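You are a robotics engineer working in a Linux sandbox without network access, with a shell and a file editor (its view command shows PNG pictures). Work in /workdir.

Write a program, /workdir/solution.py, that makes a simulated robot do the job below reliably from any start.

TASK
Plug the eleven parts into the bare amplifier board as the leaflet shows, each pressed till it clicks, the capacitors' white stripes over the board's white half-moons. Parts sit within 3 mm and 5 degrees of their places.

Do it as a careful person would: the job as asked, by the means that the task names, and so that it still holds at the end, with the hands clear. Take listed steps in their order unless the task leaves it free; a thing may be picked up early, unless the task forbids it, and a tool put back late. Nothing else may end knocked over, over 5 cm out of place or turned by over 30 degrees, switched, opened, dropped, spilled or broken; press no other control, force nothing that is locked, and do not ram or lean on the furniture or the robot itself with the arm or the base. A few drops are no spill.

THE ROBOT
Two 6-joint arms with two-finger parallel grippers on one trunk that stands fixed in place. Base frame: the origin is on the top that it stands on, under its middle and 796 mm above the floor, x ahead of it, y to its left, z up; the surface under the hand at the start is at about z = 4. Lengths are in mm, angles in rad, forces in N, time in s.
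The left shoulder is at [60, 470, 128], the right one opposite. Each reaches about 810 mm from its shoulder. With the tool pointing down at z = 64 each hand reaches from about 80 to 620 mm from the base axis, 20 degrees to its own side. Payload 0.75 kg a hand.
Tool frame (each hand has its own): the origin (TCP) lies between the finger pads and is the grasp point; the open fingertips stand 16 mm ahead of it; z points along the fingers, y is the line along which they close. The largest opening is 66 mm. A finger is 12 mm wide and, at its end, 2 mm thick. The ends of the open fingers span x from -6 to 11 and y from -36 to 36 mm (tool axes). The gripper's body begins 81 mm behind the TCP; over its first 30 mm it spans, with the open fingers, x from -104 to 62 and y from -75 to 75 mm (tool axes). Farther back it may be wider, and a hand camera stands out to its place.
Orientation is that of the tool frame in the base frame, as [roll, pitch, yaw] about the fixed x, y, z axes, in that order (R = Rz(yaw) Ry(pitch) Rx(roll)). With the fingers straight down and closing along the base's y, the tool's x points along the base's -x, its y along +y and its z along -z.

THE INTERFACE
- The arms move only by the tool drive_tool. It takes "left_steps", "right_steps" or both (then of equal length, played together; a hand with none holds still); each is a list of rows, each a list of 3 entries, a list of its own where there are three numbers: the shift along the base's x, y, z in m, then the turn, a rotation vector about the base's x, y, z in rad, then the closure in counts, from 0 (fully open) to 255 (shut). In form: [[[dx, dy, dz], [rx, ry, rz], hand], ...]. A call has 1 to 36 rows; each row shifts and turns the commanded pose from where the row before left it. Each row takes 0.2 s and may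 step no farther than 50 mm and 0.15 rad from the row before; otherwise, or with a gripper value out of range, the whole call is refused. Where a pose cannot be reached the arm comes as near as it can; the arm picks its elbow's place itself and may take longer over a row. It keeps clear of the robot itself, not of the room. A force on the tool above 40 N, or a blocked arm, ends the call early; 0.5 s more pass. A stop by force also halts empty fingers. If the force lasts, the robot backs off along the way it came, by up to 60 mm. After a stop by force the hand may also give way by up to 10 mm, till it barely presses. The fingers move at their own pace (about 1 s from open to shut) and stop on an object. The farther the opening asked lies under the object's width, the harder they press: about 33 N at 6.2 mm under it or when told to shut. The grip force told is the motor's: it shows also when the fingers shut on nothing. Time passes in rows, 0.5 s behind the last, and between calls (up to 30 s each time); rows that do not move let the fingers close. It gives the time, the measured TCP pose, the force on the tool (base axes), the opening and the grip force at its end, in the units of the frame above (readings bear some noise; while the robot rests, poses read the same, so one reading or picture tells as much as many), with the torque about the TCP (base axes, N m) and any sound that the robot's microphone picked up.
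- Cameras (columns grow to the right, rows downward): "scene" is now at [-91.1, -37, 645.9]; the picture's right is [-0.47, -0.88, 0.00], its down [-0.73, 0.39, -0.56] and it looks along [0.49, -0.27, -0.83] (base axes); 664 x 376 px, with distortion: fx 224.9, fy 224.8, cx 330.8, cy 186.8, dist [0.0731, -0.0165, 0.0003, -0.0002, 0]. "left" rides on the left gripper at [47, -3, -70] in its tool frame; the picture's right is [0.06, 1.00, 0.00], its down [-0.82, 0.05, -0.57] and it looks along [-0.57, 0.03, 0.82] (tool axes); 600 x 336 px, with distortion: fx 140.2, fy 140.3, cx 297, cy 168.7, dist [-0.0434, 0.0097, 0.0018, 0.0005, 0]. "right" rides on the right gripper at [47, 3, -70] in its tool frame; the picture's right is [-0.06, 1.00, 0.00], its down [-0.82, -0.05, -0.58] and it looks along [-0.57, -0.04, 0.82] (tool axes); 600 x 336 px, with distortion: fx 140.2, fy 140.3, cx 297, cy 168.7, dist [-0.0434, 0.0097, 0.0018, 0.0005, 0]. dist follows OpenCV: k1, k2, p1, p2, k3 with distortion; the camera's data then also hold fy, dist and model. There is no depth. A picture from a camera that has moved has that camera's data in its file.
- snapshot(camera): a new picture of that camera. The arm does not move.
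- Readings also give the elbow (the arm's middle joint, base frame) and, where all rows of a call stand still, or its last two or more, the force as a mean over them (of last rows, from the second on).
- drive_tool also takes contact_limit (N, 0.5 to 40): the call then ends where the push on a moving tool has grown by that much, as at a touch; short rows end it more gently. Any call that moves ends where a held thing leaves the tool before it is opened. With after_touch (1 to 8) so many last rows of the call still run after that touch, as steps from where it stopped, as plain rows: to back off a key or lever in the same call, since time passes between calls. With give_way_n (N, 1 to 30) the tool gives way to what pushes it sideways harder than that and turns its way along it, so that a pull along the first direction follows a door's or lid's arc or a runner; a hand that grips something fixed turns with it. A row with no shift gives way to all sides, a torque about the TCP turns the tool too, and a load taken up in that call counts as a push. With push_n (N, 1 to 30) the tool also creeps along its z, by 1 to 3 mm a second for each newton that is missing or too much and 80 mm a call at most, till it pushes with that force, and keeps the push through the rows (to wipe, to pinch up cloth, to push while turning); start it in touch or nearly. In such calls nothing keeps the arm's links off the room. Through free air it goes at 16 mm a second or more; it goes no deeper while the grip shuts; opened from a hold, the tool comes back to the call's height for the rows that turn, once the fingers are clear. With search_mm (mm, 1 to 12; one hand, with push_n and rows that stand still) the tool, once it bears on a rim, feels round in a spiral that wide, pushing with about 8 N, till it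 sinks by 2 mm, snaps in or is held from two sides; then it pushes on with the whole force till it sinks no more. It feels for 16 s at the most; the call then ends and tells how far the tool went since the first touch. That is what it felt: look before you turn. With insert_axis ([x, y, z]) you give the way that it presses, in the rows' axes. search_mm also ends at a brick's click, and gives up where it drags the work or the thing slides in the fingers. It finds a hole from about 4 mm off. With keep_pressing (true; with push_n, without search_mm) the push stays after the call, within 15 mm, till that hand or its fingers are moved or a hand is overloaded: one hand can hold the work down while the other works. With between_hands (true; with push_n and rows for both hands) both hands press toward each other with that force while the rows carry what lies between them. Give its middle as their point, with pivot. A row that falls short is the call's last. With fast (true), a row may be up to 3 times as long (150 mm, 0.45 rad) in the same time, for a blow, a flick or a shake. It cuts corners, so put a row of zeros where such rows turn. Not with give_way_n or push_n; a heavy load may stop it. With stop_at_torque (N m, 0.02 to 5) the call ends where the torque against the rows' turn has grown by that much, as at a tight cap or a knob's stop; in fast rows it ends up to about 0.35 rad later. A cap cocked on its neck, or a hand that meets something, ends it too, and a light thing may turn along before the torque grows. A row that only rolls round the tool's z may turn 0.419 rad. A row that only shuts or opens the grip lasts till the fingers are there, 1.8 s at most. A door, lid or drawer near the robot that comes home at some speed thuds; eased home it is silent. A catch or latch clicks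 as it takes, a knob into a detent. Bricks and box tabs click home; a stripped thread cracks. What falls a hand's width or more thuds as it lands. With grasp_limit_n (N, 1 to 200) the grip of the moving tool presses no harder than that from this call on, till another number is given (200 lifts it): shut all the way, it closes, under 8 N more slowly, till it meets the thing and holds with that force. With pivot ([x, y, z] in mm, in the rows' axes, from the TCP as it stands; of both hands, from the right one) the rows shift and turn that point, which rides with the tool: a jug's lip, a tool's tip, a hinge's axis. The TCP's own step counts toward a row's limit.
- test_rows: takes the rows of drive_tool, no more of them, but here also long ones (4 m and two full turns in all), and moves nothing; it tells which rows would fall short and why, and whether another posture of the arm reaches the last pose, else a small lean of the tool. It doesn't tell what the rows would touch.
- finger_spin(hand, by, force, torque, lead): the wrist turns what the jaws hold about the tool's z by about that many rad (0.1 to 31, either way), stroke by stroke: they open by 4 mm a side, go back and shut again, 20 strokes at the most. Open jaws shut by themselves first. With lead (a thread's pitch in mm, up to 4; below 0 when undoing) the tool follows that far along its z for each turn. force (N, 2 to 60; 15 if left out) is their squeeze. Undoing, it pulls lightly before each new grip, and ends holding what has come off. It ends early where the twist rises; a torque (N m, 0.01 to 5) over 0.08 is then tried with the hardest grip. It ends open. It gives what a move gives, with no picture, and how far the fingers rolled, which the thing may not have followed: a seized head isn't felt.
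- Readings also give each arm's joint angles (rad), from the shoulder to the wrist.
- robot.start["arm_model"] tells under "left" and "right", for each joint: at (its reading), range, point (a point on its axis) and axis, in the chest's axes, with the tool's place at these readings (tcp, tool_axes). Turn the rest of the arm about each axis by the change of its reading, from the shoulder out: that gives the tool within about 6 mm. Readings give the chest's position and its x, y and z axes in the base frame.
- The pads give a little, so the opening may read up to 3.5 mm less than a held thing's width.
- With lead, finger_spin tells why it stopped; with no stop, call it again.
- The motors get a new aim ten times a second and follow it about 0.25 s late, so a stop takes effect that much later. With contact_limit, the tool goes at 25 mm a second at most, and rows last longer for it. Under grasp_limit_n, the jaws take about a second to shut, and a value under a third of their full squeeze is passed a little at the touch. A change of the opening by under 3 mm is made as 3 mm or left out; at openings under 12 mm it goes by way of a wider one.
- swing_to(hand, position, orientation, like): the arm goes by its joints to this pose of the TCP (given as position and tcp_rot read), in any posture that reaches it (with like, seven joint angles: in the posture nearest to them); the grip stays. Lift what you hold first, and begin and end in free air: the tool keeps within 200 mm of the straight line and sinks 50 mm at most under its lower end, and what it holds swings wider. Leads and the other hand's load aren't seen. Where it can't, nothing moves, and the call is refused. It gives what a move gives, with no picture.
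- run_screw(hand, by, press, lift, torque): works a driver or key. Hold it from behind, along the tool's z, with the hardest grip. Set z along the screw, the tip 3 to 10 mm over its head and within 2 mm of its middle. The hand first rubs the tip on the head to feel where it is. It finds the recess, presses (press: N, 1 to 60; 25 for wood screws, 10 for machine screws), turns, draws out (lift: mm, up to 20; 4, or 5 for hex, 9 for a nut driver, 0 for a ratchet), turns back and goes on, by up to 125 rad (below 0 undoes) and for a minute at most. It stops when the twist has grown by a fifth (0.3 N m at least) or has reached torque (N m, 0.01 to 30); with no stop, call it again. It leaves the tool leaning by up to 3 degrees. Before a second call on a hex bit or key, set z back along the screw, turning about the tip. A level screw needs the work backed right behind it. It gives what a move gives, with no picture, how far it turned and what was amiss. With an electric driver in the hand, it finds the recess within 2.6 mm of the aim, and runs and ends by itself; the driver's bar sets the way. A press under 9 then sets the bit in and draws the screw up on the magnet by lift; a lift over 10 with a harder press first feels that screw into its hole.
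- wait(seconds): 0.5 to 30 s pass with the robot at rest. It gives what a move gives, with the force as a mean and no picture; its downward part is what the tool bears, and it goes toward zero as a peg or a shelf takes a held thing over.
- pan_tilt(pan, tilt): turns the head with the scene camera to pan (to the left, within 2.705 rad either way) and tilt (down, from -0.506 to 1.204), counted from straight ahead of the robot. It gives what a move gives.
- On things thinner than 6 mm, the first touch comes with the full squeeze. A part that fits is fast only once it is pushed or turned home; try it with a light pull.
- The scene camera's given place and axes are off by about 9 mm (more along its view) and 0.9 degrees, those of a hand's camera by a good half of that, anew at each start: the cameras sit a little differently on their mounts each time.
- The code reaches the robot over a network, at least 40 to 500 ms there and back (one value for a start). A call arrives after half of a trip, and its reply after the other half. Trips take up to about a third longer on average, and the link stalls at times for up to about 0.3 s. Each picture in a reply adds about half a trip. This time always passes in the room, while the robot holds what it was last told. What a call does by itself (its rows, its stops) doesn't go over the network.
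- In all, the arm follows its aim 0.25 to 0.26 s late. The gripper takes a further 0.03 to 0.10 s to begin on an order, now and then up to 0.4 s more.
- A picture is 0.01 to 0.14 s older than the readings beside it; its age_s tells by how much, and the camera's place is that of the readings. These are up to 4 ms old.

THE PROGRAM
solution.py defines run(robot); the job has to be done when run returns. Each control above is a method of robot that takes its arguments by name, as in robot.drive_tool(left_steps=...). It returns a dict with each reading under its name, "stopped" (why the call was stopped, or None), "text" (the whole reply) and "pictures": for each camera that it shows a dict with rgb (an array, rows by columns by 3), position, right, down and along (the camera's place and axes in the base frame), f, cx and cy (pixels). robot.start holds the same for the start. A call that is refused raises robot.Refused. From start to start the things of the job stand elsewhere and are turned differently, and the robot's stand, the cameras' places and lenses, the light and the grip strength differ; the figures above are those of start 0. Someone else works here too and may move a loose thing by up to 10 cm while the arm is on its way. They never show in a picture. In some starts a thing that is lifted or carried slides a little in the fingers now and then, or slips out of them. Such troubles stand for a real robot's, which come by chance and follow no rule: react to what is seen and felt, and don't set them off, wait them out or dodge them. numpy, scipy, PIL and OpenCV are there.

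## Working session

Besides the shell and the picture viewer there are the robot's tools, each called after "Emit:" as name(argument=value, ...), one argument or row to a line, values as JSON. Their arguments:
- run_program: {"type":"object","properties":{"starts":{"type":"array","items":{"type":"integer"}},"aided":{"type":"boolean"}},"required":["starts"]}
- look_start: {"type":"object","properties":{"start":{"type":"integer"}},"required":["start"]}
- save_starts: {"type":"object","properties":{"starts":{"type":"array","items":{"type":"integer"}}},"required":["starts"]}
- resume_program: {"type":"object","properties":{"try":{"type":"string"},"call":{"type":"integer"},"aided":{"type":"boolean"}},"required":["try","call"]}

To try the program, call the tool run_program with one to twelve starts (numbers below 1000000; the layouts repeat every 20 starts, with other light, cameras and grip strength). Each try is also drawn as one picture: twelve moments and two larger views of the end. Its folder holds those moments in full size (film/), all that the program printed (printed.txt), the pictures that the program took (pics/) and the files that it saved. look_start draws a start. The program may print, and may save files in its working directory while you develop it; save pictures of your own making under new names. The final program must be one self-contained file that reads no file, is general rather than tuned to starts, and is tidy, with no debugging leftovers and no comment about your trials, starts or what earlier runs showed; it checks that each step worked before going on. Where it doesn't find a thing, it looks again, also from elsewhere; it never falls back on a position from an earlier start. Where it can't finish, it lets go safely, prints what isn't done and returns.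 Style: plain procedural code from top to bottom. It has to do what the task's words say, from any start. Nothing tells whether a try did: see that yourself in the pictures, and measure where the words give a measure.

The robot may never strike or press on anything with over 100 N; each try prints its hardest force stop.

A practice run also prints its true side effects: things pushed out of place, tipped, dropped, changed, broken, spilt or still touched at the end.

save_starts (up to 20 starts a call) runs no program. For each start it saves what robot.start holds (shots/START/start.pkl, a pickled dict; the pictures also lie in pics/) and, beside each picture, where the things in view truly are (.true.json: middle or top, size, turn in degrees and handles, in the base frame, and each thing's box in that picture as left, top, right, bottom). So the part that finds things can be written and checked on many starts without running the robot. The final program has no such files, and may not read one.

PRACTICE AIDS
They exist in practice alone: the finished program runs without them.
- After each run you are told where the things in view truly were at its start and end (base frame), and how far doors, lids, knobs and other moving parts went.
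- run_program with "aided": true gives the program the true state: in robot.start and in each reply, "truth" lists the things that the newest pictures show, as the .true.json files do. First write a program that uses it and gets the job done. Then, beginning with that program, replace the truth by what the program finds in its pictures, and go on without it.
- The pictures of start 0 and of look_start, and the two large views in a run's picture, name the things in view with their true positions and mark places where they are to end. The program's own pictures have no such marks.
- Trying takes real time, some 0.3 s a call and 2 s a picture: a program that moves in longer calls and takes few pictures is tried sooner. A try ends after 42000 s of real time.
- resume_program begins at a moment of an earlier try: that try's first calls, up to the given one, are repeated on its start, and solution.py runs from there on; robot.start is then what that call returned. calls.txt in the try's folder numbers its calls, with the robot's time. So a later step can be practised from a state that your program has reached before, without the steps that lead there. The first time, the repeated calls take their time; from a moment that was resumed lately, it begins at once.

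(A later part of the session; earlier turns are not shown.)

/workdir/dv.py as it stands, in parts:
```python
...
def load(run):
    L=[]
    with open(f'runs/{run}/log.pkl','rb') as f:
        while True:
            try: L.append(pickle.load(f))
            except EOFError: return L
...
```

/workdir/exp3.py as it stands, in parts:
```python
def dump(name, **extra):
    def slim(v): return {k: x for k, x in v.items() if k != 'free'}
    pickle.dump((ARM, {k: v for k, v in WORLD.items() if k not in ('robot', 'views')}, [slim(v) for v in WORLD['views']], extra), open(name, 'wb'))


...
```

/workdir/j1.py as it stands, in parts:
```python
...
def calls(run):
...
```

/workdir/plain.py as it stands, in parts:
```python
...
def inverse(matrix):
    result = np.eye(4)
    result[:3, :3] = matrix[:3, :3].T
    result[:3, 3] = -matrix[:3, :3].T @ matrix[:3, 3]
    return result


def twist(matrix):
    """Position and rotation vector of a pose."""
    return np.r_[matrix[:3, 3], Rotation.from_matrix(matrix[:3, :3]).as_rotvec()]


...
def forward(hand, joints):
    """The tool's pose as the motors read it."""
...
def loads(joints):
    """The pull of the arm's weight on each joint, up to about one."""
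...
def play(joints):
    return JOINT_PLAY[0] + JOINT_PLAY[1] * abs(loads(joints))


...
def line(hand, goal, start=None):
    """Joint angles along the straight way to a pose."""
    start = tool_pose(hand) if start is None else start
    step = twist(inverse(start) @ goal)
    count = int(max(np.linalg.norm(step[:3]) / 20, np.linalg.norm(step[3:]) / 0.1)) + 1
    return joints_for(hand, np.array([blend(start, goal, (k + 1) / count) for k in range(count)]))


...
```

```bash
cd /workdir && cat > tv.sh <<'EOF'
#!/bin/bash
# compact trace: tv.sh RUN FROM TO
awk -v a=$2 -v b=$3 '($1+0>=a && $1+0<=b && $1 ~ /^[0-9]+$/)' runs/$1/trace.txt | grep -vE "\[1[0-9]\] 0.60|set_opening|locate_board|< fill|- plan|bear .* 0 =" | sed -E 's/ +/ /g; s/\[ /[/g; s/ \]/]/g; s/view = None //; s/toolx.*//; s/(poke [a-z]+) [a-z]+T[^]]*\]\/[-0-9]+\/[-0-9]+/\1/; s/dict view \[[^]]*\]//; s/-0\. /0 /g; s/0\. /0 /g' | cut -c1-150
EOF
chmod +x tv.sh; ./tv.sh 011_start52 318 600 | grep -v "refit.*= True" | head -170
```

```text
318 758.3 - poke right [-0.89 -0.04 -0.] = [0.96 0.6 0.] z 4.4 F [-0.7, 1.7, 7.1] 
319 762.7 - poke right [-1.66 0.59 -0.] = [-0.8 0.75 0.] z 4.6 F [-0.5, 1.2, 5.3] 
320 767.1 - poke right [-1.15 -0.24 -0.] = [-0.74 0.04 -0.] z 4.6 F [-1.0, -0.6, 6.1] 
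321 771.5 - poke right [-0.19 0.2 -0.] = [1.23 -1.47 -0.] z 4.5 F [-2.0, -2.6, 5.4] 
322 776.0 - poke right [-3.78 -0.77 -0.] = [-2.39 -3.23 -0.] z -0.6 F [-0.1, -0.8, 2.7] 
323 777.2 - bear right [-0.61 -0.11 20.29] 6 = moved [0 -0.2 -0.2] F [1.4, 7.7, 7.4]
327 781.6 < put = True 
327 781.6 > pick termi@T[318. 32.9 16.]/0/-1 right T[0 3.4 20.]/180/-90 12.00
333 793.8 lower miss [1.3 -1.1 0.6] [0.4, 0.0, 1.9]
334 799.0 lower miss [1.1 -1.5 1.] [0.6, 2.0, 2.0]
336 801.9 < pick = True 
337 801.9 - measure_grip right [-0.3 0 0.] [0 0 -0.] op 10.9 g2.93 m0.23 n622 g2.94 m0.21 n620
337 801.9 > put right boardT[320.7 -165.6 25.5]/0/0
339 807.0 - measure_grip right [-0.8 0 -0.] [0 0 -0.] op 10.9 g1.66 m0.20 n650 g1.66 m0.20 n623
339 807.0 - track_board view 12 = True [0.3 -0.1 -0.2] [0 0 -0.2]
341 812.8 - poke right [3.50 0 0] = [4.57 0.05 -0.] z 5.3 F [-1.7, -3.4, 17.2] 
342 812.8 - measure_grip right [-11.1 0.2 -4.2] [0.2 -9.1 -0.1] op 10.9 g1.38 m0.23 n701 g1.40 m0.23 n692
342 812.8 - track_board view 3 = True [0 0 -0.2] [0 0 0.]
343 818.7 - poke right [-0.57 -0.01 -0.] = [1.88 -0.95 0.] z 9.9 F [-3.9, -3.3, 24.6] 
344 822.8 - poke right [-1.21 0.32 -0.] = [0.71 -0.19 -0.] z 9.2 F [-2.9, -2.3, 24.7] 
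345 826.8 - poke right [-1.66 0.43 -0.] = [0.49 0.25 -0.] z 9.6 F [-3.8, -3.6, 22.7] 
346 830.8 - poke right [-1.96 0.28 -0.] = [0.18 -0.7 -0.01] z 9.0 F [-4.7, -4.6, 21.6] 
347 834.9 - poke right [-2.2 0.63 0.] = [0.37 -0.1 -0.] z 8.7 F [-4.7, -3.3, 22.6] 
348 838.9 - poke right [-2.53 0.75 -0.] = [0.06 0.14 -0.01] z 8.3 F [-3.7, -3.1, 22.3] 
349 843.0 - poke right [-2.93 0.68 0.] = [-0.13 -0.75 -0.01] z 8.3 F [-3.9, -4.1, 22.1] 
350 847.0 - poke right [-3.05 0.99 0.01] = [-0.18 -0.08 0.] z 8.0 F [-4.0, -1.8, 22.9] 
351 851.0 - poke right [-3.42 1.24 -0.] = [-0.68 0.35 -0.01] z 8.1 F [-3.1, -2.5, 23.8] 
352 855.1 - poke right [-2.2 2.15 0.] = [0.51 0.38 -0.] z 7.8 F [-5.0, -2.8, 24.2] 
353 859.1 - poke right [-3.85 1.17 0.02] = [-0.53 -0.49 0.] z 7.7 F [-3.2, -2.8, 22.3] 
354 863.1 - poke right [-2.69 2.4 0.02] = [0.01 0.46 0.01] z 7.5 F [-5.1, -5.1, 22.5] 
355 867.0 - poke right [-4.18 1.4 -0.01] = [-0.6 0.12 -0.02] z 7.2 F [-3.2, -2.3, 22.3] 
356 871.0 - poke right [-2.88 3.08 0.02] = [0.11 2.24 0.01] z 9.4 F [-5.7, -5.1, 27.8] 
357 872.8 < put = False 
357 872.8 > put right boardT[320.9 -165.6 25.]/0/0
359 874.1 - measure_grip right [-0.8 0 -0.] [-0.2 0 0.1] op 10.9 g1.41 m0.36 n647 g1.41 m0.36 n645
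359 874.1 - track_board view 12 = True [0.3 -0.2 -0.1] [0 0 0.3]
361 880.2 - poke right [3.50 0 0] = [6.26 -0.72 -0.] z 9.3 F [-5.0, -5.2, 22.4] 
362 880.2 - measure_grip right [14.4 -0.2 0.8] [0 15.7 0.] op 10.9 g1.35 m0.14 n646 g1.34 m0.14 n650
362 880.2 - track_board view 3 = True [-0.2 0 0.2] [0 0 -0.2]
363 887.4 - poke right [-1.42 0.38 0.] = [0.1 0.63 -0.] z 0.7 F [0.1, 0.6, 10.5] 
364 888.8 !! right snap None 
364 888.8 - bear right [3.63 -0.03 19.06] 16 = moved [-0.3 0.1 -1.2] F [2.7, 4.1, 24.0]
367 893.3 < put = True 
367 893.3 > fill 2
367 893.3 > pick relay@T[327.8 -275.7 16.]/0/0 right T[0 3.4 21.]/180/-90 15.50
373 901.3 lower miss [1. -1.9 -2.] [1.1, 0.3, 1.5]
374 905.3 lower miss [1. -2.4 -0.4] [1.2, 0.7, 2.0]
376 908.0 < pick = True 
377 908.0 - measure_grip right [0.5 -0.1 0.] [0 0 0.] op 14.4 g2.81 m0.23 n708 g2.81 m0.23 n708
377 908.0 > put right boardT[320.1 -39.9 25.1]/0/0
379 912.6 - measure_grip right [0 0 0.] [0 0 -0.] op 14.4 g1.56 m0.36 n711 g1.57 m0.35 n709
379 912.6 - track_board view 12 = True [-0.5 0.2 0.3] [0 0 0.1]
381 918.5 - poke right [3.50 0 0] = [6.25 -1.79 -0.01] z 5.9 F [-4.2, -6.0, 12.8] 
382 918.5 - measure_grip right [0 0 0.] [0 0 0.] op 14.4 g1.42 m0.37 n723 g1.43 m0.36 n721
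382 918.5 - track_board view 3 = True [0.2 0.1 0.] [0 0 0.1]
383 924.1 - poke right [-1.41 0.92 0.] = [0.45 0.98 -0.] z 5.0 F [-1.4, -1.7, 13.7] 
384 928.5 - poke right [-1.69 0.4 0.] = [0.43 -0.05 -0.] z 4.1 F [1.3, 1.1, 15.0] 
385 933.0 - poke right [-2.06 0.39 0.01] = [-1.75 -1.36 0.01] z 3.6 F [-1.4, -2.0, 16.4] 
386 937.4 - poke right [-1.79 0.63 0.] = [-2.16 -1.4 0.01] z 3.4 F [-3.0, -4.2, 16.2] 
387 941.8 - poke right [-1.43 0.87 0.] = [-1.96 -1.3 0.01] z 3.6 F [-2.0, -2.9, 16.5] 
388 946.2 - poke right [-1.12 1.1 0.] = [-1.49 -0.86 0.] z 3.7 F [-3.5, -3.5, 15.3] 
389 950.7 - poke right [-0.83 1.3 -0.] = [-1.33 -0.69 -0.] z 3.9 F [-3.7, -5.6, 17.7] 
390 955.1 - poke right [-0.55 1.43 0.] = [-1.61 -0.85 0.] z 4.0 F [-3.9, -4.6, 17.2] 
391 959.5 - poke right [-0.28 1.58 0.] = [-0.91 -0.36 -0.] z 4.1 F [-3.7, -6.2, 18.8] 
392 964.0 - poke right [0.06 1.74 -0.] = [-0.02 1.22 -0.01] z 5.8 F [-3.6, -5.3, 19.0] 
393 968.4 - poke right [0.12 0.99 -0.] = [3.65 0.66 -0.01] z 5.9 F [-0.7, -1.9, 16.6] 
394 972.8 - poke right [-0.6 0.76 -0.] = [2.85 -0.34 -0.02] z 5.9 F [-0.8, -1.3, 18.1] 
395 977.3 - poke right [-1.16 0.72 -0.] = [2.19 -0.44 -0.01] z 5.7 F [-0.2, -1.6, 17.2] 
396 981.7 - poke right [-1.6 0.71 0.] = [2.3 -0.32 -0.] z 5.6 F [-0.5, -2.4, 16.4] 
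397 983.5 < put = False 
397 983.5 > put right boardT[319.5 -39.8 25.4]/0/0
399 984.8 - measure_grip right [2.7 0.2 -8.2] [0 2. -0.1] op 14.4 g2.08 m0.58 n856 g2.05 m0.61 n869
399 984.8 - track_board view 12 = True [-0.2 -0.4 -0.4] [0 0 -0.]
401 992.0 - poke right [3.50 0 0] = [9.04 0.43 -0.01] z 14.3 F [-1.7, -3.8, 24.6] 
402 992.0 - measure_grip right [-3.1 -0.2 0.2] [0 0 0.1] op 14.4 g1.62 m0.27 n735 g1.63 m0.26 n733
402 992.0 - track_board view 3 = False [0 0 0.] [0 0 0.]
403 998.2 - poke right [-2.81 -0.2 0.] = [0.75 -1.73 -0.01] z 6.0 F [-0.6, -2.8, 18.1] 
404 1002.6 - poke right [-3.07 0.39 0.] = [0.24 -1.65 -0.] z 5.8 F [-1.2, -4.6, 17.9] 
405 1007.1 - poke right [-3.11 0.86 0.01] = [0.05 0.52 0.] z 3.9 F [0.2, -1.0, 15.9] 
406 1008.7 - bear right [2.75 -0.08 20.68] 16 = moved [0.2 -0.2 -0.9] F [-1.5, -1.4, 22.1]
407 1009.9 !! right snap None 
407 1009.9 - bear right [2.75 -0.08 20.68] 21 = moved [-0.2 -0.4 -2.4] F [0.4, 0.2, 22.9]
410 1015.0 < put = True 
410 1015.0 > fill 3
410 1015.0 > pick relay@T[323.3 143.6 15.9]/0/-1 left T[0 -0.2 21.5]/165/89 15.50
417 1030.5 lower miss [0.6 -0.9 0.4] [-0.4, -1.7, 2.4]
419 1033.4 < pick = True 
420 1033.4 - measure_grip left [-0.2 0 0.1] [0 0 -0.] op 14.4 g2.79 m0.41 n649 g2.78 m0.42 n650
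420 1033.4 > put left boardT[319.8 -80.2 25.1]/0/0
422 1039.4 - swing left T[318. -87.9 76.1]/164/89 = None 
423 1039.4 - measure_grip left [-0.4 0 0.1] [0 0 0.] op 14.4 g2.03 m0.38 n689 g2.02 m0.40 n685
423 1039.4 - track_board view 12 = True [0 -0.1 0.7] [0 0 -0.1]
424 1044.7 - poke left [3.50 0 0] = [4.11 -1.24 -0.] z 5.7 F [-1.8, 1.9, 8.2] 
425 1044.7 - measure_grip left [0 0 0.] [0 0 0.] op 14.4 g1.94 m0.37 n664 g1.93 m0.38 n661
425 1044.7 - track_board view 3 = True [0.2 -0.1 0.] [0 0 0.1]
426 1050.7 - poke left [-0.34 0.64 0.] = [-0.1 -1.11 -0.] z 4.9 F [0.2, 0.4, 10.7] 
427 1055.5 - poke left [-0.32 1.24 0.] = [-0.37 1.29 0.01] z 6.1 F [-1.0, 1.3, 11.3] 
428 1060.3 - poke left [-0.21 0.81 0.] = [-0.38 0.06 -0.] z 5.1 F [-2.0, 4.8, 8.1] 
429 1065.2 - poke left [0.41 0.84 -0.] = [-0.73 -0.2 -0.01] z 4.2 F [-2.3, 2.9, 9.1] 
430 1070.1 - poke left [0.71 0.9 0.01] = [0.13 -1.44 0.01] z 6.0 F [-0.6, 0.2, 12.2] 
431 1074.9 - poke left [0.84 1.24 -0.01] = [-0.48 0.72 -0.01] z 4.9 F [-0.4, 1.8, 14.7] 
432 1079.8 - poke left [1.13 0.96 -0.01] = [-0.38 0.61 -0.01] z 4.9 F [-1.5, 2.5, 14.4] 
433 1084.6 - poke left [1.34 0.83 -0.01] = [-0.38 0.58 -0.01] z 5.1 F [-2.3, 5.8, 12.7] 
434 1089.4 - poke left [1.62 0.58 0.] = [0.59 -1.63 -0.] z 6.0 F [-0.2, -0.8, 14.8] 
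435 1094.3 - poke left [1.59 1.01 -0.] = [-0.33 0.38 -0.01] z 5.0 F [-4.7, 7.9, 10.7] 
436 1099.1 - poke left [2.12 0.78 0.] = [2.04 -1.53 0.01] z 6.0 F [0.7, -1.3, 13.9] 
437 1103.9 - poke left [1.92 1.05 0.] = [0.21 0.21 -0.01] z 5.3 F [-0.4, 2.5, 14.3] 
438 1108.8 - poke left [2.41 1.3 -0.] = [0.42 0.42 -0.01] z 4.8 F [-3.0, 5.0, 12.0] 
439 1113.6 - poke left [2.6 1.24 0.] = [0.59 0.03 -0.01] z 5.4 F [-0.4, 2.4, 16.0] 
440 1115.4 < put = False 
440 1115.4 > put left boardT[320.1 -80.3 25.8]/0/0
442 1116.7 - measure_grip left [0.7 0 -0.2] [0 0 -0.] op 14.4 g2.55 m0.34 n680 g2.54 m0.34 n680
442 1116.7 - track_board view 12 = True [0.5 1.3 0.2] [0 0 -0.6]
444 1123.6 - poke left [3.50 0 0] = [2.89 -2.18 0.] z 5.9 F [0.1, 1.5, 13.0] 
445 1123.6 - measure_grip left [-0.3 0 0.1] [0 0 0.] op 14.4 g2.08 m0.34 n672 g2.10 m0.34 n670
445 1123.6 - track_board view 3 = True [-0.1 -0.1 -0.1] [0 0 0.1]
446 1129.3 - poke left [0.27 1.11 -0.] = [-0.29 -0.4 -0.] z 3.9 F [0.6, 0.8, 14.2] 
447 1131.3 !! left snap None 
447 1131.3 - bear left [6.16 0.01 20.18] 16 = moved [0.1 0.4 -3.6] F [2.7, -4.0, 18.6]
450 1136.8 < put = True 
450 1136.8 > fill 4
450 1136.8 > pick film @T[322.1 93.6 15.9]/0/0 right T[0 0.2 22.]/165/-90 12.00
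457 1153.6 lower miss [3.2 -2.8 -2.] [1.8, 1.3, 1.8]
458 1159.2 lower miss [3.4 -2.5 -0.8] [1.2, 1.8, 2.1]
459 1164.8 lower miss [2.4 -2.4 -1.8] [1.3, 2.4, 2.7]
461 1167.7 < pick = True 
462 1167.7 - measure_grip right [-0.5 -0.1 0.1] [0 0 -0.] op 10.9 g3.58 m0.06 n660 g3.58 m0.10 n659
462 1167.7 > put right boardT[356.6 -90.7 25.8]/0/0
464 1172.8 - measure_grip right [0.1 0.1 -0.] [0 0 0.] op 10.9 g2.33 m0.08 n673 g2.33 m0.08 n671
464 1172.8 - track_board view 12 = True [0 0.4 -0.4] [0 0 -0.2]
466 1179.2 - poke right [3.50 0 0] = [7.29 0.35 -0.01] z 5.1 F [-1.1, -3.2, 17.1] 
467 1179.2 - measure_grip right [0.8 -0.1 -0.2] [0 0 -0.] op 10.9 g2.00 m0.09 n674 g2.00 m0.09 n674
467 1179.2 - track_board view 3 = True [-0.3 -0.2 0.1] [0 0 -0.]
468 1184.7 - poke right [-1.93 -0.15 0.] = [2.81 0.44 -0.] z 6.0 F [-2.0, -3.5, 19.1] 
469 1189.2 - poke right [-2.88 -0.29 0.] = [0.89 0 0.01] z 4.3 F [-1.4, -2.7, 14.0] 
470 1193.6 - poke right [-3.3 -0.21 0.] = [0.86 -0.19 0.01] z 4.1 F [-3.0, -3.8, 14.3] 
471 1198.0 - poke right [-3.59 -0.17 0.] = [0.66 -1.36 0.] z 6.0 F [-4.8, -6.4, 20.1] 
472 1202.5 - poke right [-3.78 0.11 -0.] = [0.56 -1.36 0.] z 6.0 F [-3.6, -6.4, 19.4] 
473 1206.9 - poke right [-3.95 0.4 -0.] = [0.72 0.05 0.] z 3.9 F [-1.8, -2.7, 14.1] 
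474 1208.5 - bear right [4.68 -0.05 17.84] 16 = moved [-0.1 0.1 -1.] F [-1.4, -0.4, 21.1]
475 1209.8 !! right snap None 
475 1209.8 - bear right [4.68 -0.05 17.84] 21 = moved [-0.1 -0.8 -2.4] F [-0.1, 0.6, 25.1]
478 1215.6 < put = True 
478 1215.6 > fill 5
478 1215.6 > pick choke@T[388. -301.3 16.1]/0/0 right T[1.3 3.1 21.5]/180/-112 16.00
484 1224.8 lower miss [3.4 -2.6 -2.] [1.0, -0.3, 1.9]
485 1229.0 lower miss [3.4 -2. -2.8] [0.9, 0.6, 2.7]
486 1233.2 lower miss [3.3 -1.3 -2.4] [2.2, 0.2, 2.2]
488 1236.0 < pick = True 
489 1236.0 - measure_grip right [0 -0.1 0.] [0 0 0.] op 14.4 g4.05 m0.06 n577 g4.08 m0.05 n571
489 1236.0 > put right boardT[356.5 -42.5 25.5]/0/0
491 1241.6 - measure_grip right [-0.4 0.1 -0.] [0 0 0.] op 14.4 g2.51 m0.05 n579 g2.51 m0.05 n575
491 1241.6 - track_board view 12 = True [0.8 0 -0.4] [0 0 0.2]
493 1247.8 - poke right [3.50 0 0] = [7.69 -2.27 -0.01] z 5.8 F [-0.8, -1.6, 17.3] 
494 1247.8 - measure_grip right [-0.1 -0.1 0.] [0 0 -0.] op 14.4 g1.72 m0.05 n574 g1.73 m0.05 n573
494 1247.8 - track_board view 3 = False [0 0 0.] [0 0 0.]
495 1253.4 - poke right [-2.13 1.16 -0.] = [2.38 -1.01 -0.01] z 6.0 F [-0.7, -1.4, 17.8] 
496 1257.8 - poke right [-2.94 1.5 0.] = [-0.01 0.53 -0.] z 0.9 F [1.4, 2.0, 11.5] 
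497 1259.4 !! right snap None 
497 1259.4 - bear right [3.47 -0.03 19.74] 16 = moved [0.2 0.2 -1.2] F [0.5, 0.8, 22.3]
500 1264.5 < put = True 
500 1264.5 > fill 6
500 1264.5 > pick blue @T[382.2 92.6 16.]/0/176 right T[0 4.8 27.1]/149/89 13.00
506 1275.1 lower miss [3.6 -2.9 -2.3] [1.1, 1.2, 2.0]
507 1280.7 lower miss [4.2 -2.8 -2.] [1.0, 2.2, 2.0]
508 1286.3 lower miss [4. -3. -2.1] [1.6, 1.2, 1.8]
510 1289.8 < pick = True 
511 1289.8 - measure_grip right [-0.4 -0.1 0.2] [0 0 -0.] op 11.7 g3.02 m0.38 n528 g3.02 m0.38 n524
511 1289.8 > put right boardT[357.2 -146.4 25.1]/0/0
513 1298.7 - measure_grip right [0.4 0.1 -0.2] [0 0 0.] op 11.7 g2.16 m0.41 n517 g2.12 m0.38 n481
```

```bash
cd /workdir && cat dv.py | head -40; cat st.py; cat j2.py | head -60
```

```text
import pickle, numpy as np, cv2
from scipy.spatial.transform import Rotation as Rot
np.set_printoptions(precision=2,suppress=True,linewidth=200)
def load(run):
    L=[]
    with open(f'runs/{run}/log.pkl','rb') as f:
        while True:
            try: L.append(pickle.load(f))
            except EOFError: return L
def shots(L):
    out=[];last=None
    for i,(n,k,o) in enumerate(L):
        if 'left_position' in o: last=o
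        if n=='snapshot':
            c=k['camera']; out.append(dict(i=i,hand=c,pic=o['pictures'][c],read=last))
    return out
def save(name,img,s=1):
    if s!=1: img=cv2.resize(img,None,fx=s,fy=s,interpolation=cv2.INTER_CUBIC)
    cv2.imwrite(f'v/{name}.png',np.clip(img,0,255).astype(np.uint8)[...,::-1] if img.ndim==3 else np.clip(img,0,255).astype(np.uint8))
def sheet(ims,cols):
    h=max(i.shape[0] for i in ims); w=max(i.shape[1] for i in ims); rows=(len(ims)+cols-1)//cols
    W=np.zeros((rows*h,cols*w,3),np.uint8)
    for k,i in enumerate(ims): W[k//cols*h:k//cols*h+i.shape[0],k%cols*w:k%cols*w+i.shape[1]]=np.clip(i,0,255)
    return W
def camT(pic):
    T=np.eye(4); T[:3,:3]=Rot.from_matrix(np.c_[pic['right'],pic['down'],pic['along']]).as_matrix(); T[:3,3]=pic['position']; return T
def toolT(r,h):
    T=np.eye(4); T[:3,:3]=Rot.from_euler('xyz',r[h+'_tcp_rot']).as_matrix(); T[:3,3]=r[h+'_position']; return T
def proj(pic,T,P):
    Q=(P-T[:3,3])@T[:3,:3]; z=np.maximum(Q[...,2],1e-3); x=Q[...,0]/z; y=Q[...,1]/z
    k1,k2,p1,p2,k3=pic['dist']; r2=np.minimum(x*x+y*y,12); s=1+r2*(k1+r2*(k2+r2*k3))
    return np.stack([pic['f']*(x*s+2*p1*x*y+p2*(r2+2*x*x))+pic['cx'],pic['fy']*(y*s+p1*(r2+2*y*y)+2*p2*x*y)+pic['cy']],-1)
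def ortho(pic,T,x0,x1,y0,y1,z,res):
    X,Y=np.meshgrid(np.arange(x1,x0,-res),np.arange(y1,y0,-res),indexing='ij')
    uv=proj(pic,T,np.stack([X,Y,X*0+z],-1)).astype(np.float32)
    return cv2.remap(pic['rgb'],uv[...,0],uv[...,1],cv2.INTER_CUBIC)
def se3(v):
    T=np.eye(4); T[:3,:3]=Rot.from_rotvec(v[3:6]).as_matrix(); T[:3,3]=v[:3]; return T
def v6(T): return np.r_[T[:3,3],Rot.from_matrix(T[:3,:3]).as_rotvec()]
import pickle, numpy as np, cv2, plain as S
from dv import save, sheet
np.set_printoptions(precision=2,suppress=True,linewidth=200)
def states(run):
    out=[]
    with open(f'runs/{run}/states.pkl','rb') as f:
        while True:
            try: out.append(pickle.load(f))
            except EOFError: return out
def pics(run):
    """call number -> (hand, picture, joints, opening)"""
    from dv import toolT
    out={}; i=0; last=None
    with open(f'runs/{run}/log.pkl','rb') as f:
        while True:
            try: n,k,o=pickle.load(f)
            except EOFError: return out
            i+=1
            if 'left_position' in o: last=o
            if n=='snapshot' and k['camera']!='scene':
                h=k['camera']; p=o['pictures'][h]; out[i]=dict({a:p[a] for a in ('rgb','f','fy','cx','cy','dist')},hand=h,joints=S.backward(h,toolT(last,h)),opening=last[h+'_opening'],n=i)
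def enter(st,heights=None):
    tag,n,A,W,H=pickle.loads(pickle.dumps(st))
    for h in S.HANDS:
        rays=S.ARM[h].get('rays'); S.ARM[h]=A[h]
        if rays is not None: S.ARM[h]['rays']=rays
    S.WORLD.clear(); S.WORLD.update(W)
    for p in W['parts']: p['shape']=S.SHAPES[p['shape']['kind']]
    if H is not None or heights is not None: S.WORLD['heights']=(H if H is not None else heights).astype(np.float32)
def view(P,n): return S.place_view(dict(P[n]))
def newrun():
    for h in S.HANDS: S.ARM[h].pop('rays',None)
def model(piece,form,placed):
    near,lab=S.cast(piece,form,placed); im=cv2.resize(np.clip(piece['colours']*220,0,255).astype(np.uint8),None,fx=4,fy=4,interpolation=cv2.INTER_CUBIC)
    lab=cv2.resize(lab.astype(np.uint8),im.shape[:2],interpolation=cv2.INTER_NEAREST); names=np.array([0]+[k+1 for k,s in enumerate(form['solids']) for _ in s['faces']])
    g=lab if len(form['solids'][0]['faces'])<8 else names[lab]
    e=(g!=np.roll(g,1,0))|(g!=np.roll(g,1,1)); o=im.copy(); o[e]=(255,0,255); return im,o
import pickle,numpy as np,plain as S,j1,sys,os
np.set_printoptions(precision=1,suppress=True,linewidth=200)
for r in sys.argv[1:]:
    C=pickle.load(open(f'c_{r}.pkl','rb')) if os.path.exists(f'c_{r}.pkl') else j1.calls(r)
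    for h in S.HANDS:
        c=[x for x in C if x['h']==h]; rows=[]; clean=True
        for a,b in zip(c,c[1:]):
            if b['n']=='swing_to': clean=True
            if b['opt'] and b['n']=='drive_tool' or b['stopped']: clean=False
            if not clean or b['n']!='drive_tool' or b['T'][2,3]<58 or len(b['aims'])<3: continue
            A=np.r_[[a['aim']],b['aims']]
            if not np.isfinite(A).all(): continue
            d=np.zeros(6)
            for j in range(6):
                v=A[::-1,j]-A[-1,j]; k=np.flatnonzero(abs(v)>(0.045 if j in(1,2) else 0.02))
                if len(k) and (v[:k[0]]*np.sign(v[k[0]])>-1e-4).all(): d[j]=-np.sign(v[k[0]])
            if abs(b['aim']-b['q']).max()<0.08: rows.append((b['aim']-b['q'],d,b['q']))
        if len(rows)<15: continue
        E,D,Q=map(np.array,zip(*rows)); E=E*1000
        up=np.sin(Q[:,1]+0.196); fo=np.sin(Q[:,1]+Q[:,2]); p=Q[:,1]+Q[:,2]
        wr=np.sin(p)*np.cos(Q[:,3])*np.cos(Q[:,4])+np.cos(p)*np.sin(Q[:,4]); fr=-np.sin(p)*np.sin(Q[:,3])*np.sin(Q[:,4])
        T=np.array([S.forward(h,q) for q in Q]); w=Q[:,0]; rad=T[:,0,2]*np.cos(w)+T[:,1,2]*np.sin(w)
        g2=fo+0.35*rad; g1=(1.4*up+g2)/2; one=np.ones(len(E))
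        G={0:[one],1:[g1,g1*D[:,1]],2:[g2,g2*D[:,2]],3:[fr],4:[wr],5:[one]}
        s=r[4:]+' '+h[0]+' %d'%len(E)
        for j in range(6):
            m=D[:,j]!=0; X=np.array([D[:,j]]+G[j]).T[m]; W=np.ones(m.sum())
            for _ in range(6): co=np.linalg.lstsq(X*W[:,None],E[m,j]*W,rcond=None)[0]; res=E[m,j]-X@co; W=1/np.sqrt(1+(res/4)**2)
            s+=' |%s %.1f'%(co,1.48*np.median(abs(res)))
        print(s)
```

```bash
cd /workdir && for s in 52 42 46 41 47 44; do echo == $s; grep -E "lower miss|swing|stopped in" runs/011_start$s/trace.txt | sed -E 's/ +/ /g' | awk '{printf "%s | ", substr($0,1,46)} END {print ""}' | sed 's/lower miss//g' | cut -c1-2200; done
```

```text
== 52
 1 2.4 - swing left T[210. 350. 230.]/180/180  |  2 4.1 - swing right T[ 210. -350. 230.]/180/1 |  76 165.8  [0.2 0.8 0.2] [1.3, 0.8,  |  95 204.3  [0.2 0.6 0.3] [0.6, 1.0,  | 101 219.9 !! right None stopped in row 11 (rig | 101 219.9  [1.7 1.8 6.1] [-0.9, -1.4 | 113 252.3 - swing right T[ 184.4 -205.1 69.9]/ | 152 334.9  [-0.8 -0.2 0.2] [0.3, 0.8 | 159 352.4  [-0.4 -0.1 -0.6] [-0.2, - | 175 393.6  [-0.2 0.8 0.5] [-0.2, -0. | 196 440.2  [-0.4 -1. 1.9] [-0.1, 1.8 | 197 445.4  [-0.5 -0.8 1.4] [0.8, 2.3 | 223 527.7 !! right None stopped in row 11 (rig | 223 527.7  [2.7 1.2 5.6] [-0.9, -1.3 | 234 559.0 - swing right T[ 203.5 -211.9 49.9]/ | 273 641.7  [-0.8 0.8 0.4] [1.2, 1.3, | 286 671.3  [-0.2 -0.5 0. ] [1.5, 0.4 | 293 689.2  [ 0.8 0.4 -0.3] [0.1, -0. | 309 734.0  [ 1.1 -0.1 0.9] [1.7, 1.1 | 333 793.8  [ 1.3 -1.1 0.6] [0.4, 0.0 | 334 799.0  [ 1.1 -1.5 1. ] [0.6, 2.0 | 373 901.3  [ 1. -1.9 -2. ] [1.1, 0.3 | 374 905.3  [ 1. -2.4 -0.4] [1.2, 0.7 | 417 1030.5  [ 0.6 -0.9 0.4] [-0.4, - | 422 1039.4 - swing left T[318. -87.9 76.1]/164 | 457 1153.6  [ 3.2 -2.8 -2. ] [1.8, 1 | 458 1159.2  [ 3.4 -2.5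 -0.8] [1.2, 1 | 459 1164.8  [ 2.4 -2.4 -1.8] [1.3, 2 | 484 1224.8  [ 3.4 -2.6 -2. ] [1.0, - | 485 1229.0  [ 3.4 -2. -2.8] [0.9, 0. | 486 1233.2  [ 3.3 -1.3 -2.4] [2.2, 0 | 506 1275.1  [ 3.6 -2.9 -2.3] [1.1, 1 | 507 1280.7  [ 4.2 -2.8 -2. ] [1.0, 2 | 508 1286.3  [ 4. -3. -2.1] [1.6, 1.2 | 534 1352.0  [ 2.2 -2.3 -2.6] [1.7, - | 535 1356.2  [ 1.6 -3.4 -2.1] [0.7, 0 | 536 1360.4  [ 1.3 -1.8 -3.5] [1.9, 0 | 537 1364.6  [ 2.6 -2.2 -2.9] [1.6, - | 552 1401.5 - swing right T[ 213. -356.4 229.4] | 558 1411.6  [-0.8 1.4 -3.6] [-0.2, - | 559 1416.6  [-0.7 0.1 -3.2] [0.1, 0. | 564 1425.8 - swing left T[388.1 -50.7 77.7]/14 | 580 1460.8  [0.5 0.4 1. ] [1.1, 0.5, | 
== 42
 1 1.9 - swing left T[210. 350. 230.]/180/180  |  2 3.3 - swing right T[ 210. -350. 230.]/180/1 |  76 161.8  [-0.8 0.5 -0.6] [0.1, 0.5 |  95 198.3  [-0.3 -1.4 -2.8] [2.2, 3. |  96 203.7  [-0.7 1.1 0.1] [0.0, 1.0, |  97 208.9  [-0.4 0.6 1.4] [0.1, 1.1, |  98 214.1  [-0.9 1.1 0.5] [1.2, 0.9, | 117 251.7  [-1.3 2. 1.7] [0.9, -0.1, | 118 255.7  [-1. 1.4 -0.4] [0.6, 0.3, | 119 259.7  [-1.3 0.5 0.4] [1.1, 0.4, | 164 414.4 - swing right T[313.4 -39.9 77. ]/17 | 204 561.3 - swing right T[ 183.6 -211.6 46.1]/ | 205 563.0 !! right None stopped in row 5 (righ | 206 565.2 !! right None stopped in row 9 (righ | 206 565.2  [ 6.6 4.4 23.5] [0.0, 0.7 | 217 594.3 - swing right T[ 190.6 -210.5 72.6]/ | 225 613.4  [2.4 2. 1.3] [1.9, -0.9,  | 226 617.8  [1.6 2. 2.2] [0.5, -0.9,  | 272 700.8  [ 2.3 -0.3 -1.5] [0.3, -0 | 325 824.4  [1.5 1.2 0.1] [-0.4, -1.5 | 326 828.4  [2.2 1.7 0.7] [0.6, -1.2, | 327 832.4  [ 2.6 0.9 -0.1] [0.0, -1. | 334 845.2  [ 2.7 -0.9 -1.6] [-0.4, 1 | 335 848.8  [ 2.5 1. -1.6] [-0.8, 1.5 | 336 852.4  [ 2.4 -0.6 -1.7] [-0.8, 2 | 350 884.1  [-0.1 -0.4 -0. ] [1.5, 0. | 364 917.6 !! right None stopped in row 29 (rig |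 366 923.5 - swing right T[ 350. -106.2 148.3]/ | 473 1199.8  [ 0.2 -1.4 0.3] [0.2, 0. | 474 1204.6  [-0.6 -1.2 1.3] [1.2, 0. | 481 1218.6  [ 0.2 -1.5 -4.3] [0.7, - | 482 1223.2  [-0.3 -2.2 -1.9] [1.0, 1 | 546 1377.9  [ 0.2 -1.8 0.6] [0.4, 1. | 547 1383.0  [-0.5 -1.6 1.9] [0.7, 0. | 548 1388.2  [-0.7 -1.3 1.4] [0.6, -0 | 
== 46
 1 2.8 - swing left T[210. 350. 230.]/180/180  |  2 4.3 - swing right T[ 210. -350. 230.]/180/1 |  76 160.4  [ 0.6 -0.6 -0.2] [0.3, 0. |  95 194.7  [ 1.2 -0.8 -0.3] [1.4, 0. |  96 199.8  [ 0.8 -0.9 -0.4] [0.4, 0. | 116 235.1  [ 1.8 0.2 -0.8] [0.3, -0. | 117 239.1  [ 1.4 -1. -0.9] [1.2, 1.5 | 167 391.2  [-0.8 0.1 0.3] [1.3, -0.2 | 212 556.4 - swing left T[325.4 -70.3 75.8]/167 | 253 718.5  [ 0.1 -1.7 0.5] [-2.6, 6. | 287 797.8 - swing left T[280.5 75.4 107.2]/166 | 304 831.6  [ 1.6 -0.2 -0.6] [0.4, -1 | 305 837.8  [ 1.1 -0.3 -0.8] [0.6, -1 | 348 969.4  [ 3.3 -3.7 -2.9] [-0.7, 0 | 349 974.8  [ 3.1 -3.2 -4.2] [1.0, 0. | 350 979.9  [ 3. -3.3 -3.4] [0.3, 0.9 | 381 1067.5  [ 3.8 -2.9 9.7] [-2.3, - | 382 1072.6  [ 3.5 -3.9 0.7] [-2.3, - | 383 1077.8  [ 4. -3.3 -0.4] [0.0, 0. | 384 1083.0  [ 2.8 -2. -0.8] [-0.5, 0 | 391 1096.6  [ 3. -1.4 -0.9] [-3.9, - | 392 1099.7  [ 3.5 -2.4 -0.8] [-4.7,  | 393 1102.9  [ 3.3 -2.4 -1. ] [-4.1,  | 412 1157.4  [ 1.9 -2.8 -1.2] [1.1, 1 | 413 1160.9  [ 2. -2.1 -2.1] [1.9, 3. | 434 1205.2  [ 1.1 -1.9 -4.7] [0.3, - | 435 1209.4  [ 1.3 -1.5 -4.2] [-0.3,  | 436 1213.5  [ 0.7 -1.5 -5. ] [0.9, 0 | 437 1217.7  [ 0.9 -2. -5. ] [0.5, -0 | 451 1250.2 !! right None stopped in row 3 (rig | 457 1260.2 - swing right T[356. -35.6 83.8]/17 | 460 1265.4  [1. 0.4 0.5] [0.8, -1.0, | 485 1333.5  [ 0.2 -1.7 -2. ] [-0.9,  | 486 1339.3  [ 1.1 -0.8 -0.1] [0.6, 0 | 506 1379.5  [-0.6 -0.1 -1.5] [-0.1,  | 528 1424.3  [ 3.3 0.1 -2.7] [-0.6, - | 529 1429.1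  [ 3.8 -0.3 -2.8] [-0.5,  | 530 1433.9  [ 3.7 0.1 -2.9] [0.3, -0 | 551 1482.0  [-0.6 -0.1 -0.6] [1.2, - | 
== 41
 1 2.0 - swing left T[210. 350. 230.]/180/180  |  2 3.6 - swing right T[ 210. -350. 230.]/180/1 |  76 160.0  [-2.2 0.2 0.5] [1.0, 0.0, |  77 163.9  [-1.1 0.9 0.5] [0.7, -0.9 |  96 204.6  [-0.8 -1.1 -2.2] [1.9, 2. |  97 209.8  [-0.6 0.5 -1.1] [0.7, 2.4 |  98 214.9  [-0.7 -0.6 -0.9] [1.7, 2. | 117 251.7  [-1.3 0.1 -0.5] [0.4, 1.4 | 118 255.6  [-1. 0.2 -1.3] [0.5, 0.7, | 163 406.5 - swing right T[318.1 -43.4 74.6]/17 | 205 556.3  [ 0.6 -0.8 0.3] [-1.4, -2 | 210 568.3 - swing right T[ 225.6 -173.2 82.5]/ | 226 614.4  [-0.3 0.8 -0.5] [1.2, -1. | 291 855.6 - swing left T[317.1 -32.3 66.5]/169 | 313 940.6  [1.8 0.8 0.3] [-1.6, 4.3, | 359 1038.0  [-1.3 0.3 0.9] [-1.2, 1. | 360 1041.8  [-1.3 0.1 0.6] [0.1, 0.5 | 367 1055.5  [-0.9 -0.7 0.4] [0.1, -1 | 383 1097.6  [-0.9 0.6 -3. ] [0.7, -1 | 384 1101.8  [ 0. 1.2 -2.9] [0.0, -1. | 425 1221.4  [-0.5 -0.5 -0.4] [1.0, 0 | 483 1408.0 - swing right T[ 206.3 -347. 230.6] | 489 1417.0  [-2.7 0.4 -2. ] [0.3, -0 | 490 1420.7  [-2. 1.2 -0.5] [-0.5, -0 | 497 1434.2  [-1. -0.3 -1.3] [-1.7, 1 | 512 1471.1  [ 0.3 -0. -1.4] [0.3, 2. | 
== 47
 1 2.3 - swing left T[210. 350. 230.]/180/180  |  2 3.8 - swing right T[ 210. -350. 230.]/180/1 |  76 162.7  [-0.6 -0.3 0.1] [0.6, -0. |  82 173.6 !! right None stopped in row 9 (righ |  82 173.6  [0.7 0.3 8.5] [-2.3, -1.8 |  98 227.7 - swing right T[328.8 -2.7 66.6]/178 | 102 232.9  [ 0. -0.2 0.7] [0.2, 0.2, | 128 312.2 !! right None stopped in row 10 (rig | 128 312.2  [1.1 2.8 3. ] [-0.3, -2.3 | 174 417.0  [1.9 2.1 3.5] [0.8, 0.5,  | 175 420.2  [1.8 2. 2.8] [0.3, 0.9, 2 | 182 435.1  [1.2 1.7 0.2] [-0.1, 0.9, | 183 438.9  [ 1.3 1.5 -0.2] [0.6, 1.4 | 198 481.9  [0.7 1.9 3.2] [0.5, -0.3, | 199 486.5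  [0.5 1.9 3.3] [0.7, 0.4,  | 204 497.8 - swing right T[ 307.5 -175.2 68.8]/ | 223 533.2  [ 0.2 -0.8 0.6] [-2.9, -4 | 232 550.1  [ 0.5 -0.8 0.4] [0.7, 1.2 | 264 657.8 !! right None stopped in row 10 (rig | 264 657.8  [3.6 0.9 6. ] [1.0, -0.4, | 277 682.5  [1.2 0.7 2.5] [-0.1, 0.3, | 278 685.6  [0.8 1.8 2.6] [0.3, 0.3,  | 279 688.8  [1.3 1.9 2.2] [-0.1, 0.6, | 286 703.0  [ 0.2 1.8 -0.4] [-0.3, 0. | 287 707.2  [ 1. 2.2 -0.4] [0.6, 3.0, | 288 711.3  [1. 1.6 0. ] [0.4, -1.3,  | 304 749.5  [0.6 0.4 0.1] [-0.4, -1.1 | 323 793.1 - swing right T[328.6 12.5 66.9]/178 | 327 798.1  [-0.2 0.7 0.5] [0.0, 0.4, | 336 815.7 !! right None stopped in row 13 (rig | 353 871.8 !! right None stopped in row 10 (rig | 353 871.8  [3.8 3.7 8.6] [-0.4, -1.2 | 395 964.2 - swing left T[391.3 46.6 99.7]/176/ | 405 989.3  [2.4 1.6 2.3] [-0.9, 1.8, | 406 992.3  [2.4 1.9 2.2] [0.4, -0.4, | 413 1006.9  [2.2 1.4 0.1] [0.3, 0.4, | 414 1011.1  [ 1.6 1.4 -0.1] [0.3, 2. | 430 1056.1  [1.5 1.4 1.9] [0.1, -1.0 | 431 1060.5  [2. 0.9 2.1] [0.5, 0.5,  | 458 1130.7  [1.6 1.6 2.1] [0.3, 0.4, | 459 1135.1  [2.1 2.3 2.4] [0.5, 0.5, | 460 1139.4  [1.8 1.8 2.1] [0.2, 0.1, | 489 1210.0  [ 1.6 3.3 -0. ] [-2.3, - | 490 1213.8  [2.2 4.2 0.2] [-3.2, -1. | 491 1217.6  [2.2 3.4 0.2] [-2.1, -1. | 501 1230.8  [2.1 2.4 1.6] [0.2, 0.4, | 502 1234.6  [1.9 2.4 1.8] [0.2, 0.8, | 566 1425.8  [ 0.6 3.3 -2.8] [-1.5, - | 567 1431.2  [ 1.1 3. -4.7] [-0.2, 0. | 568 1436.6  [ 1.6 2.9 -4.3] [0.6, 1. | 575 1451.0 !! right None stopped in row 13 (ri | 
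== 44
 1 2.8 - swing left T[210. 350. 230.]/180/180  |  2 4.5 - swing right T[ 210. -350. 230.]/180/1 |  81 200.2  [-0.4 0.1 0.9] [1.6, 0.1, | 101 247.7  [-0.1 -0.2 -0.2] [1.6, -1 | 108 266.4  [-0.2 -0.6 -0.1] [-1.5, 2 | 123 307.5  [1. 0.4 6. ] [-0.1, -0.1, | 124 311.9  [ 0.7 0.4 11. ] [-0.7, 1. | 125 316.5  [ 1.6 -1.2 7.8] [1.4, -6. | 126 321.1  [ 1.5 0.9 13.4] [-0.7, 0. | 129 330.0 - swing right T[ 212. -348.4 229.7]/ | 141 365.6  [-0. -0. -0.6] [0.1, -1.7 | 169 444.0  [0.6 0. 1.1] [1.2, 0.4, 1 | 190 484.2  [ 0. -0.3 -0.3] [0.4, -0. | 235 645.7 - swing right T[318.9 -39. 74. ]/179 | 264 741.3 !! right snap stopped in row 3 (righ | 269 751.6 - swing right T[ 212. -348.4 229.7]/ | 275 763.7  [-0.5 -0.3 -0.5] [0.8, -1 | 360 1110.8 - swing left T[185.2 98.6 47.9]/176 | 362 1115.3  [ 0.2 -0.2 0.6] [-1.2, 4 | 411 1236.5  [-0.7 0.6 0.7] [0.5, -1. | 418 1252.1  [ 0.4 0.7 -1.3] [0.3, 2. | 433 1293.5  [ 0. -1.1 7.2] [0.0, -0. | 434 1298.1  [-0.3 -0. 13.2] [0.2, 0. | 435 1302.9  [-0.7 -1.2 13. ] [-0.6,  | 436 1307.7  [-1.1 -0.2 17.1] [0.3, 0 | 439 1316.6 - swing right T[ 212. -348.4 229.7] | 451 1352.3  [0.5 0.5 1.1] [0.0, -1.4 | 493 1491.2  [0.4 0. 0.1] [0.7, 1.7,  | 
```

```bash
cd /workdir && cat j1.py; python - <<'EOF'
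import pickle
from dv import load
L=load('011_start52')
n,k,o=L[100]
print(n,{a:(len(b) if isinstance(b,list) else b) for a,b in k.items()}); print(o['text']); print(o.keys())
n,k,o=L[82]
print(k); print(o['text'])
EOF
```

```text
import pickle,numpy as np,plain as S
from dv import toolT,Rot
def calls(run):
    out=[];cmd={};known={}
    with open(f'runs/{run}/log.pkl','rb') as f:
        i=0
        while True:
            try: n,k,o=pickle.load(f)
            except EOFError: break
            i+=1
            if n=='swing_to':
                h=k['hand']; T=np.eye(4); T[:3,3]=k['position']; T[:3,:3]=Rot.from_euler('xyz',k['orientation']).as_matrix(); cmd[h]=T; known[h]=True; aims=[S.backward(h,T)]
            elif n=='drive_tool':
                h='left' if 'left_steps' in k else 'right'; aims=[]
                for m,r,c in k[h+'_steps']:
                    T=cmd[h].copy(); T[:3,3]+=np.array(m)*1000; T[:3,:3]=Rot.from_rotvec(r).as_matrix()@T[:3,:3]; cmd[h]=T; aims.append(S.backward(h,T))
                if o['stopped']: cmd[h]=toolT(o,h)
                if 'search_mm' in k and not o['stopped']: known[h]=False
            else: continue
            out.append(dict(i=i,h=h,n=n,aims=np.array(aims),aim=S.backward(h,cmd[h]),q=S.backward(h,toolT(o,h)),T=toolT(o,h),F=np.array(o[h+'_force']),M=np.array(o[h+'_moment']),t=o['clock'],known=known[h],stopped=o['stopped'],op=o[h+'_opening'],qr=np.array(o[h+'_joint angles']),opt={a:b for a,b in k.items() if 'steps' not in a}))
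    return out
if __name__=='__main__':
    for r in ('009_start12','009_start22'): pickle.dump(calls(r),open(f'c_{r}.pkl','wb'))
drive_tool {'right_steps': 11}
clock: 219.9
left_position: [211.2, 346.6, 231.4]
left_tcp_rot: [-3.136, 0.014, 3.126]
left_force: [-0.5, -0.2, 0.5]
left_moment: [-0.01, -0.03, 0.0]
left_opening: 65.9
left_finger_force: 0.0
left_joint angles: [0.689, -0.553, 0.0, 2.07, -0.005, 1.613, 0.672]
left_elbow: [-23.0, 538.1, 413.9]
right_position: [192.6, -214.4, 22.4]
right_tcp_rot: [-3.114, 0.021, 3.14]
right_force: [-0.9, -1.4, -0.5]
right_moment: [0.15, -0.05, 0.01]
right_opening: 22.6
right_finger_force: 32.8
right_joint angles: [1.114, 0.037, 0.0, 2.279, -0.042, 0.841, 1.143]
right_elbow: [91.2, -407.0, 426.1]
right joints allow a turn about the tool's z of: [1.92, -4.189]
chest position: [0.1, 0.0, 127.9]
chest axes: [[1.0, 0.0, 0.0], [0.0, 1.0, 0.0], [0.0, 0.0, 1.0]]
head pan, tilt: [-0.201, 0.951]
stops so far: 1, the hardest at 42 N
stopped in row 11 (right hand): the force on the tool passed its limit at 42 N (the readings are from after the stop); the commanded pose is now the measured one
dict_keys(['stopped', 'text', 'clock', 'left_position', 'left_tcp_rot', 'left_force', 'left_moment', 'left_opening', 'left_finger_force', 'left_joint angles', 'left_elbow', 'right_position', 'right_tcp_rot', 'right_force', 'right_moment', 'right_opening', 'right_finger_force', 'right_joint angles', 'right_elbow', "right joints allow a turn about the tool's z of", 'chest position', 'chest axes', 'head pan, tilt', 'stops so far', 'stopped in row 11 (right hand)', 'pictures'])
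{'right_steps': [[[0.0006359954860593006, 0.0004206473992047961, 0.003755473385549152], [0.008063163612232964, -0.0048686369656492, -0.0003919038163280181], 255], [[0.0006181054591534121, 0.00039410621605101423, 0.003763508663285293], [0.008055196922234257, -0.004882405080659785, -0.0003848563595948183], 255], [[0.0006000855299372461, 0.0003675502609860644, 0.003771273330639005], [0.008047177365532739, -0.004896204270633018, -0.0003778755570053502], 255], [[0.0, 0.0, 0.0], [0.0, 0.0, 0.0], 255], [[-0.000933378789280198, -0.0007068168027712857, -0.003959626161581994], [-0.0068874723204527, 0.0034511196413376946, 0.00024626535146488645], 255], [[-0.0009538164327003074, -0.0007378770335904079, -0.003944430635092544], [-0.006892786155086812, 0.0034369584377119573, 0.0002653659083874461], 255], [[-0.0009740313204787867, -0.0007688767088078379, -0.003928879024277024], [-0.006897936742042731, 0.003423001104506932, 0.000284449827526345], 255], [[-0.0009940219576617436, -0.0007998122089278468, -0.00391297336564719], [-0.006902925404611259, 0.0034092477378735503, 0.0003035138705832944], 255], [[-0.0010137868843220303, -0.000830679921576504, -0.0038967157278692356], [-0.006907753489259034, 0.003395698395818171, 0.0003225548108350812], 255], [[-6.017537023581099e-06, 4.641603479596767e-05, -0.0031784724603556355], [9.249748959887347e-05, 0.00015292886244002083, 0.00037162560055536026], 255], [[-2.164556487412028e-05, 2.708387073447227e-05, -0.0031737310792318424], [9.564017017981161e-05, 0.0001573261353265169, 0.0003707143136431747], 255], [[-3.723478431732019e-05, 7.804378670698498e-06, -0.003168785344273559], [9.878073203135863e-05, 0.00016172231747519608, 0.0003697520820514913], 255], [[0, 0, 0], [0, 0, 0], 255]]}
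clock: 179.5
left_position: [211.8, 346.3, 231.3]
left_tcp_rot: [-3.138, 0.014, 3.124]
left_force: [0.5, -1.6, 1.0]
left_moment: [0.0, -0.05, -0.01]
left_opening: 65.9
left_finger_force: 0.0
left_joint angles: [0.689, -0.552, 0.0, 2.068, -0.005, 1.613, 0.672]
left_elbow: [-22.0, 537.8, 415.0]
right_position: [330.1, -125.1, 48.6]
right_tcp_rot: [-3.098, 0.042, 3.138]
right_force: [-2.4, -3.0, 16.2]
right_moment: [-0.11, 0.19, 0.03]
right_opening: 22.6
right_finger_force: 33.4
right_joint angles: [0.934, 0.4, 0.0, 1.632, -0.065, 1.122, 0.965]
right_elbow: [161.9, -332.0, 380.9]
right joints allow a turn about the tool's z of: [2.094, -4.014]
chest position: [0.1, 0.0, 127.9]
chest axes: [[1.0, 0.0, 0.0002], [0.0, 1.0, -0.0001], [-0.0002, 0.0001, 1.0]]
head pan, tilt: [-0.201, 0.951]
```

```bash
cd /workdir && cat > j3.py <<'EOF'
import pickle,numpy as np,plain as S,j1,sys,os
import matplotlib
EOF
python -c "import matplotlib" 2>&1; cat > j3.py <<'EOF'
import pickle,numpy as np,plain as S,j1,sys,os,cv2
np.set_printoptions(precision=1,suppress=True,linewidth=200)
def get(r):
    if not os.path.exists(f'c_{r}.pkl'): pickle.dump(j1.calls(r),open(f'c_{r}.pkl','wb'))
    return pickle.load(open(f'c_{r}.pkl','rb'))
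def resid(r,h):
    out=[];q=None
    for c in get(r):
        if c['h']!=h: continue
        if q is None or c['n']=='swing_to' or c['stopped']: q=c['q'].copy(); out.append((c,None,None)); continue
        for a in c['aims']:
            if not np.isfinite(a).all(): continue
            rest=a+S.JOINT_DROOP*S.loads(q); p=S.play(q); q=np.clip(q,rest-p,rest+p)
        T=S.forward(h,q); d=np.r_[c['T'][:3,3]-T[:3,3],S.twist(c['T']@S.inverse(T))[3:]*1000]
        out.append((c,d,(c['q']-q)*1000))
    return out
if __name__=='__main__':
    runs=sys.argv[1:]; W=np.full((len(runs)*300,1500,3),255,np.uint8)
    for k,r in enumerate(runs):
        for y in range(-6,7,2): cv2.line(W,(0,k*300+150-y*20),(1500,k*300+150-y*20),(0,0,0) if y==0 else (220,220,220),1)
        for c,d,dq in resid(r,'right'):
            x=int(c['i']*2.45)
            if d is None: cv2.line(W,(x,k*300),(x,k*300+300),(0,0,0) if c['n']=='swing_to' else (255,0,255),1); continue
            if np.linalg.norm(c['F'])>6: cv2.line(W,(x,k*300+290),(x,k*300+290-int(np.linalg.norm(c['F']))),(120,120,120),1); continue
            for j,col in enumerate(((0,0,255),(0,160,0),(255,0,0))): cv2.circle(W,(x,int(k*300+150-np.clip(d[j],-7,7)*20)),2,col,-1)
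    cv2.imwrite('v/drift.png',W)
EOF
python j3.py 011_start52 011_start46 011_start41
```

```text
Traceback (most recent call last):
  File "<string>", line 1, in <module>
    import matplotlib
ModuleNotFoundError: No module named 'matplotlib'
```

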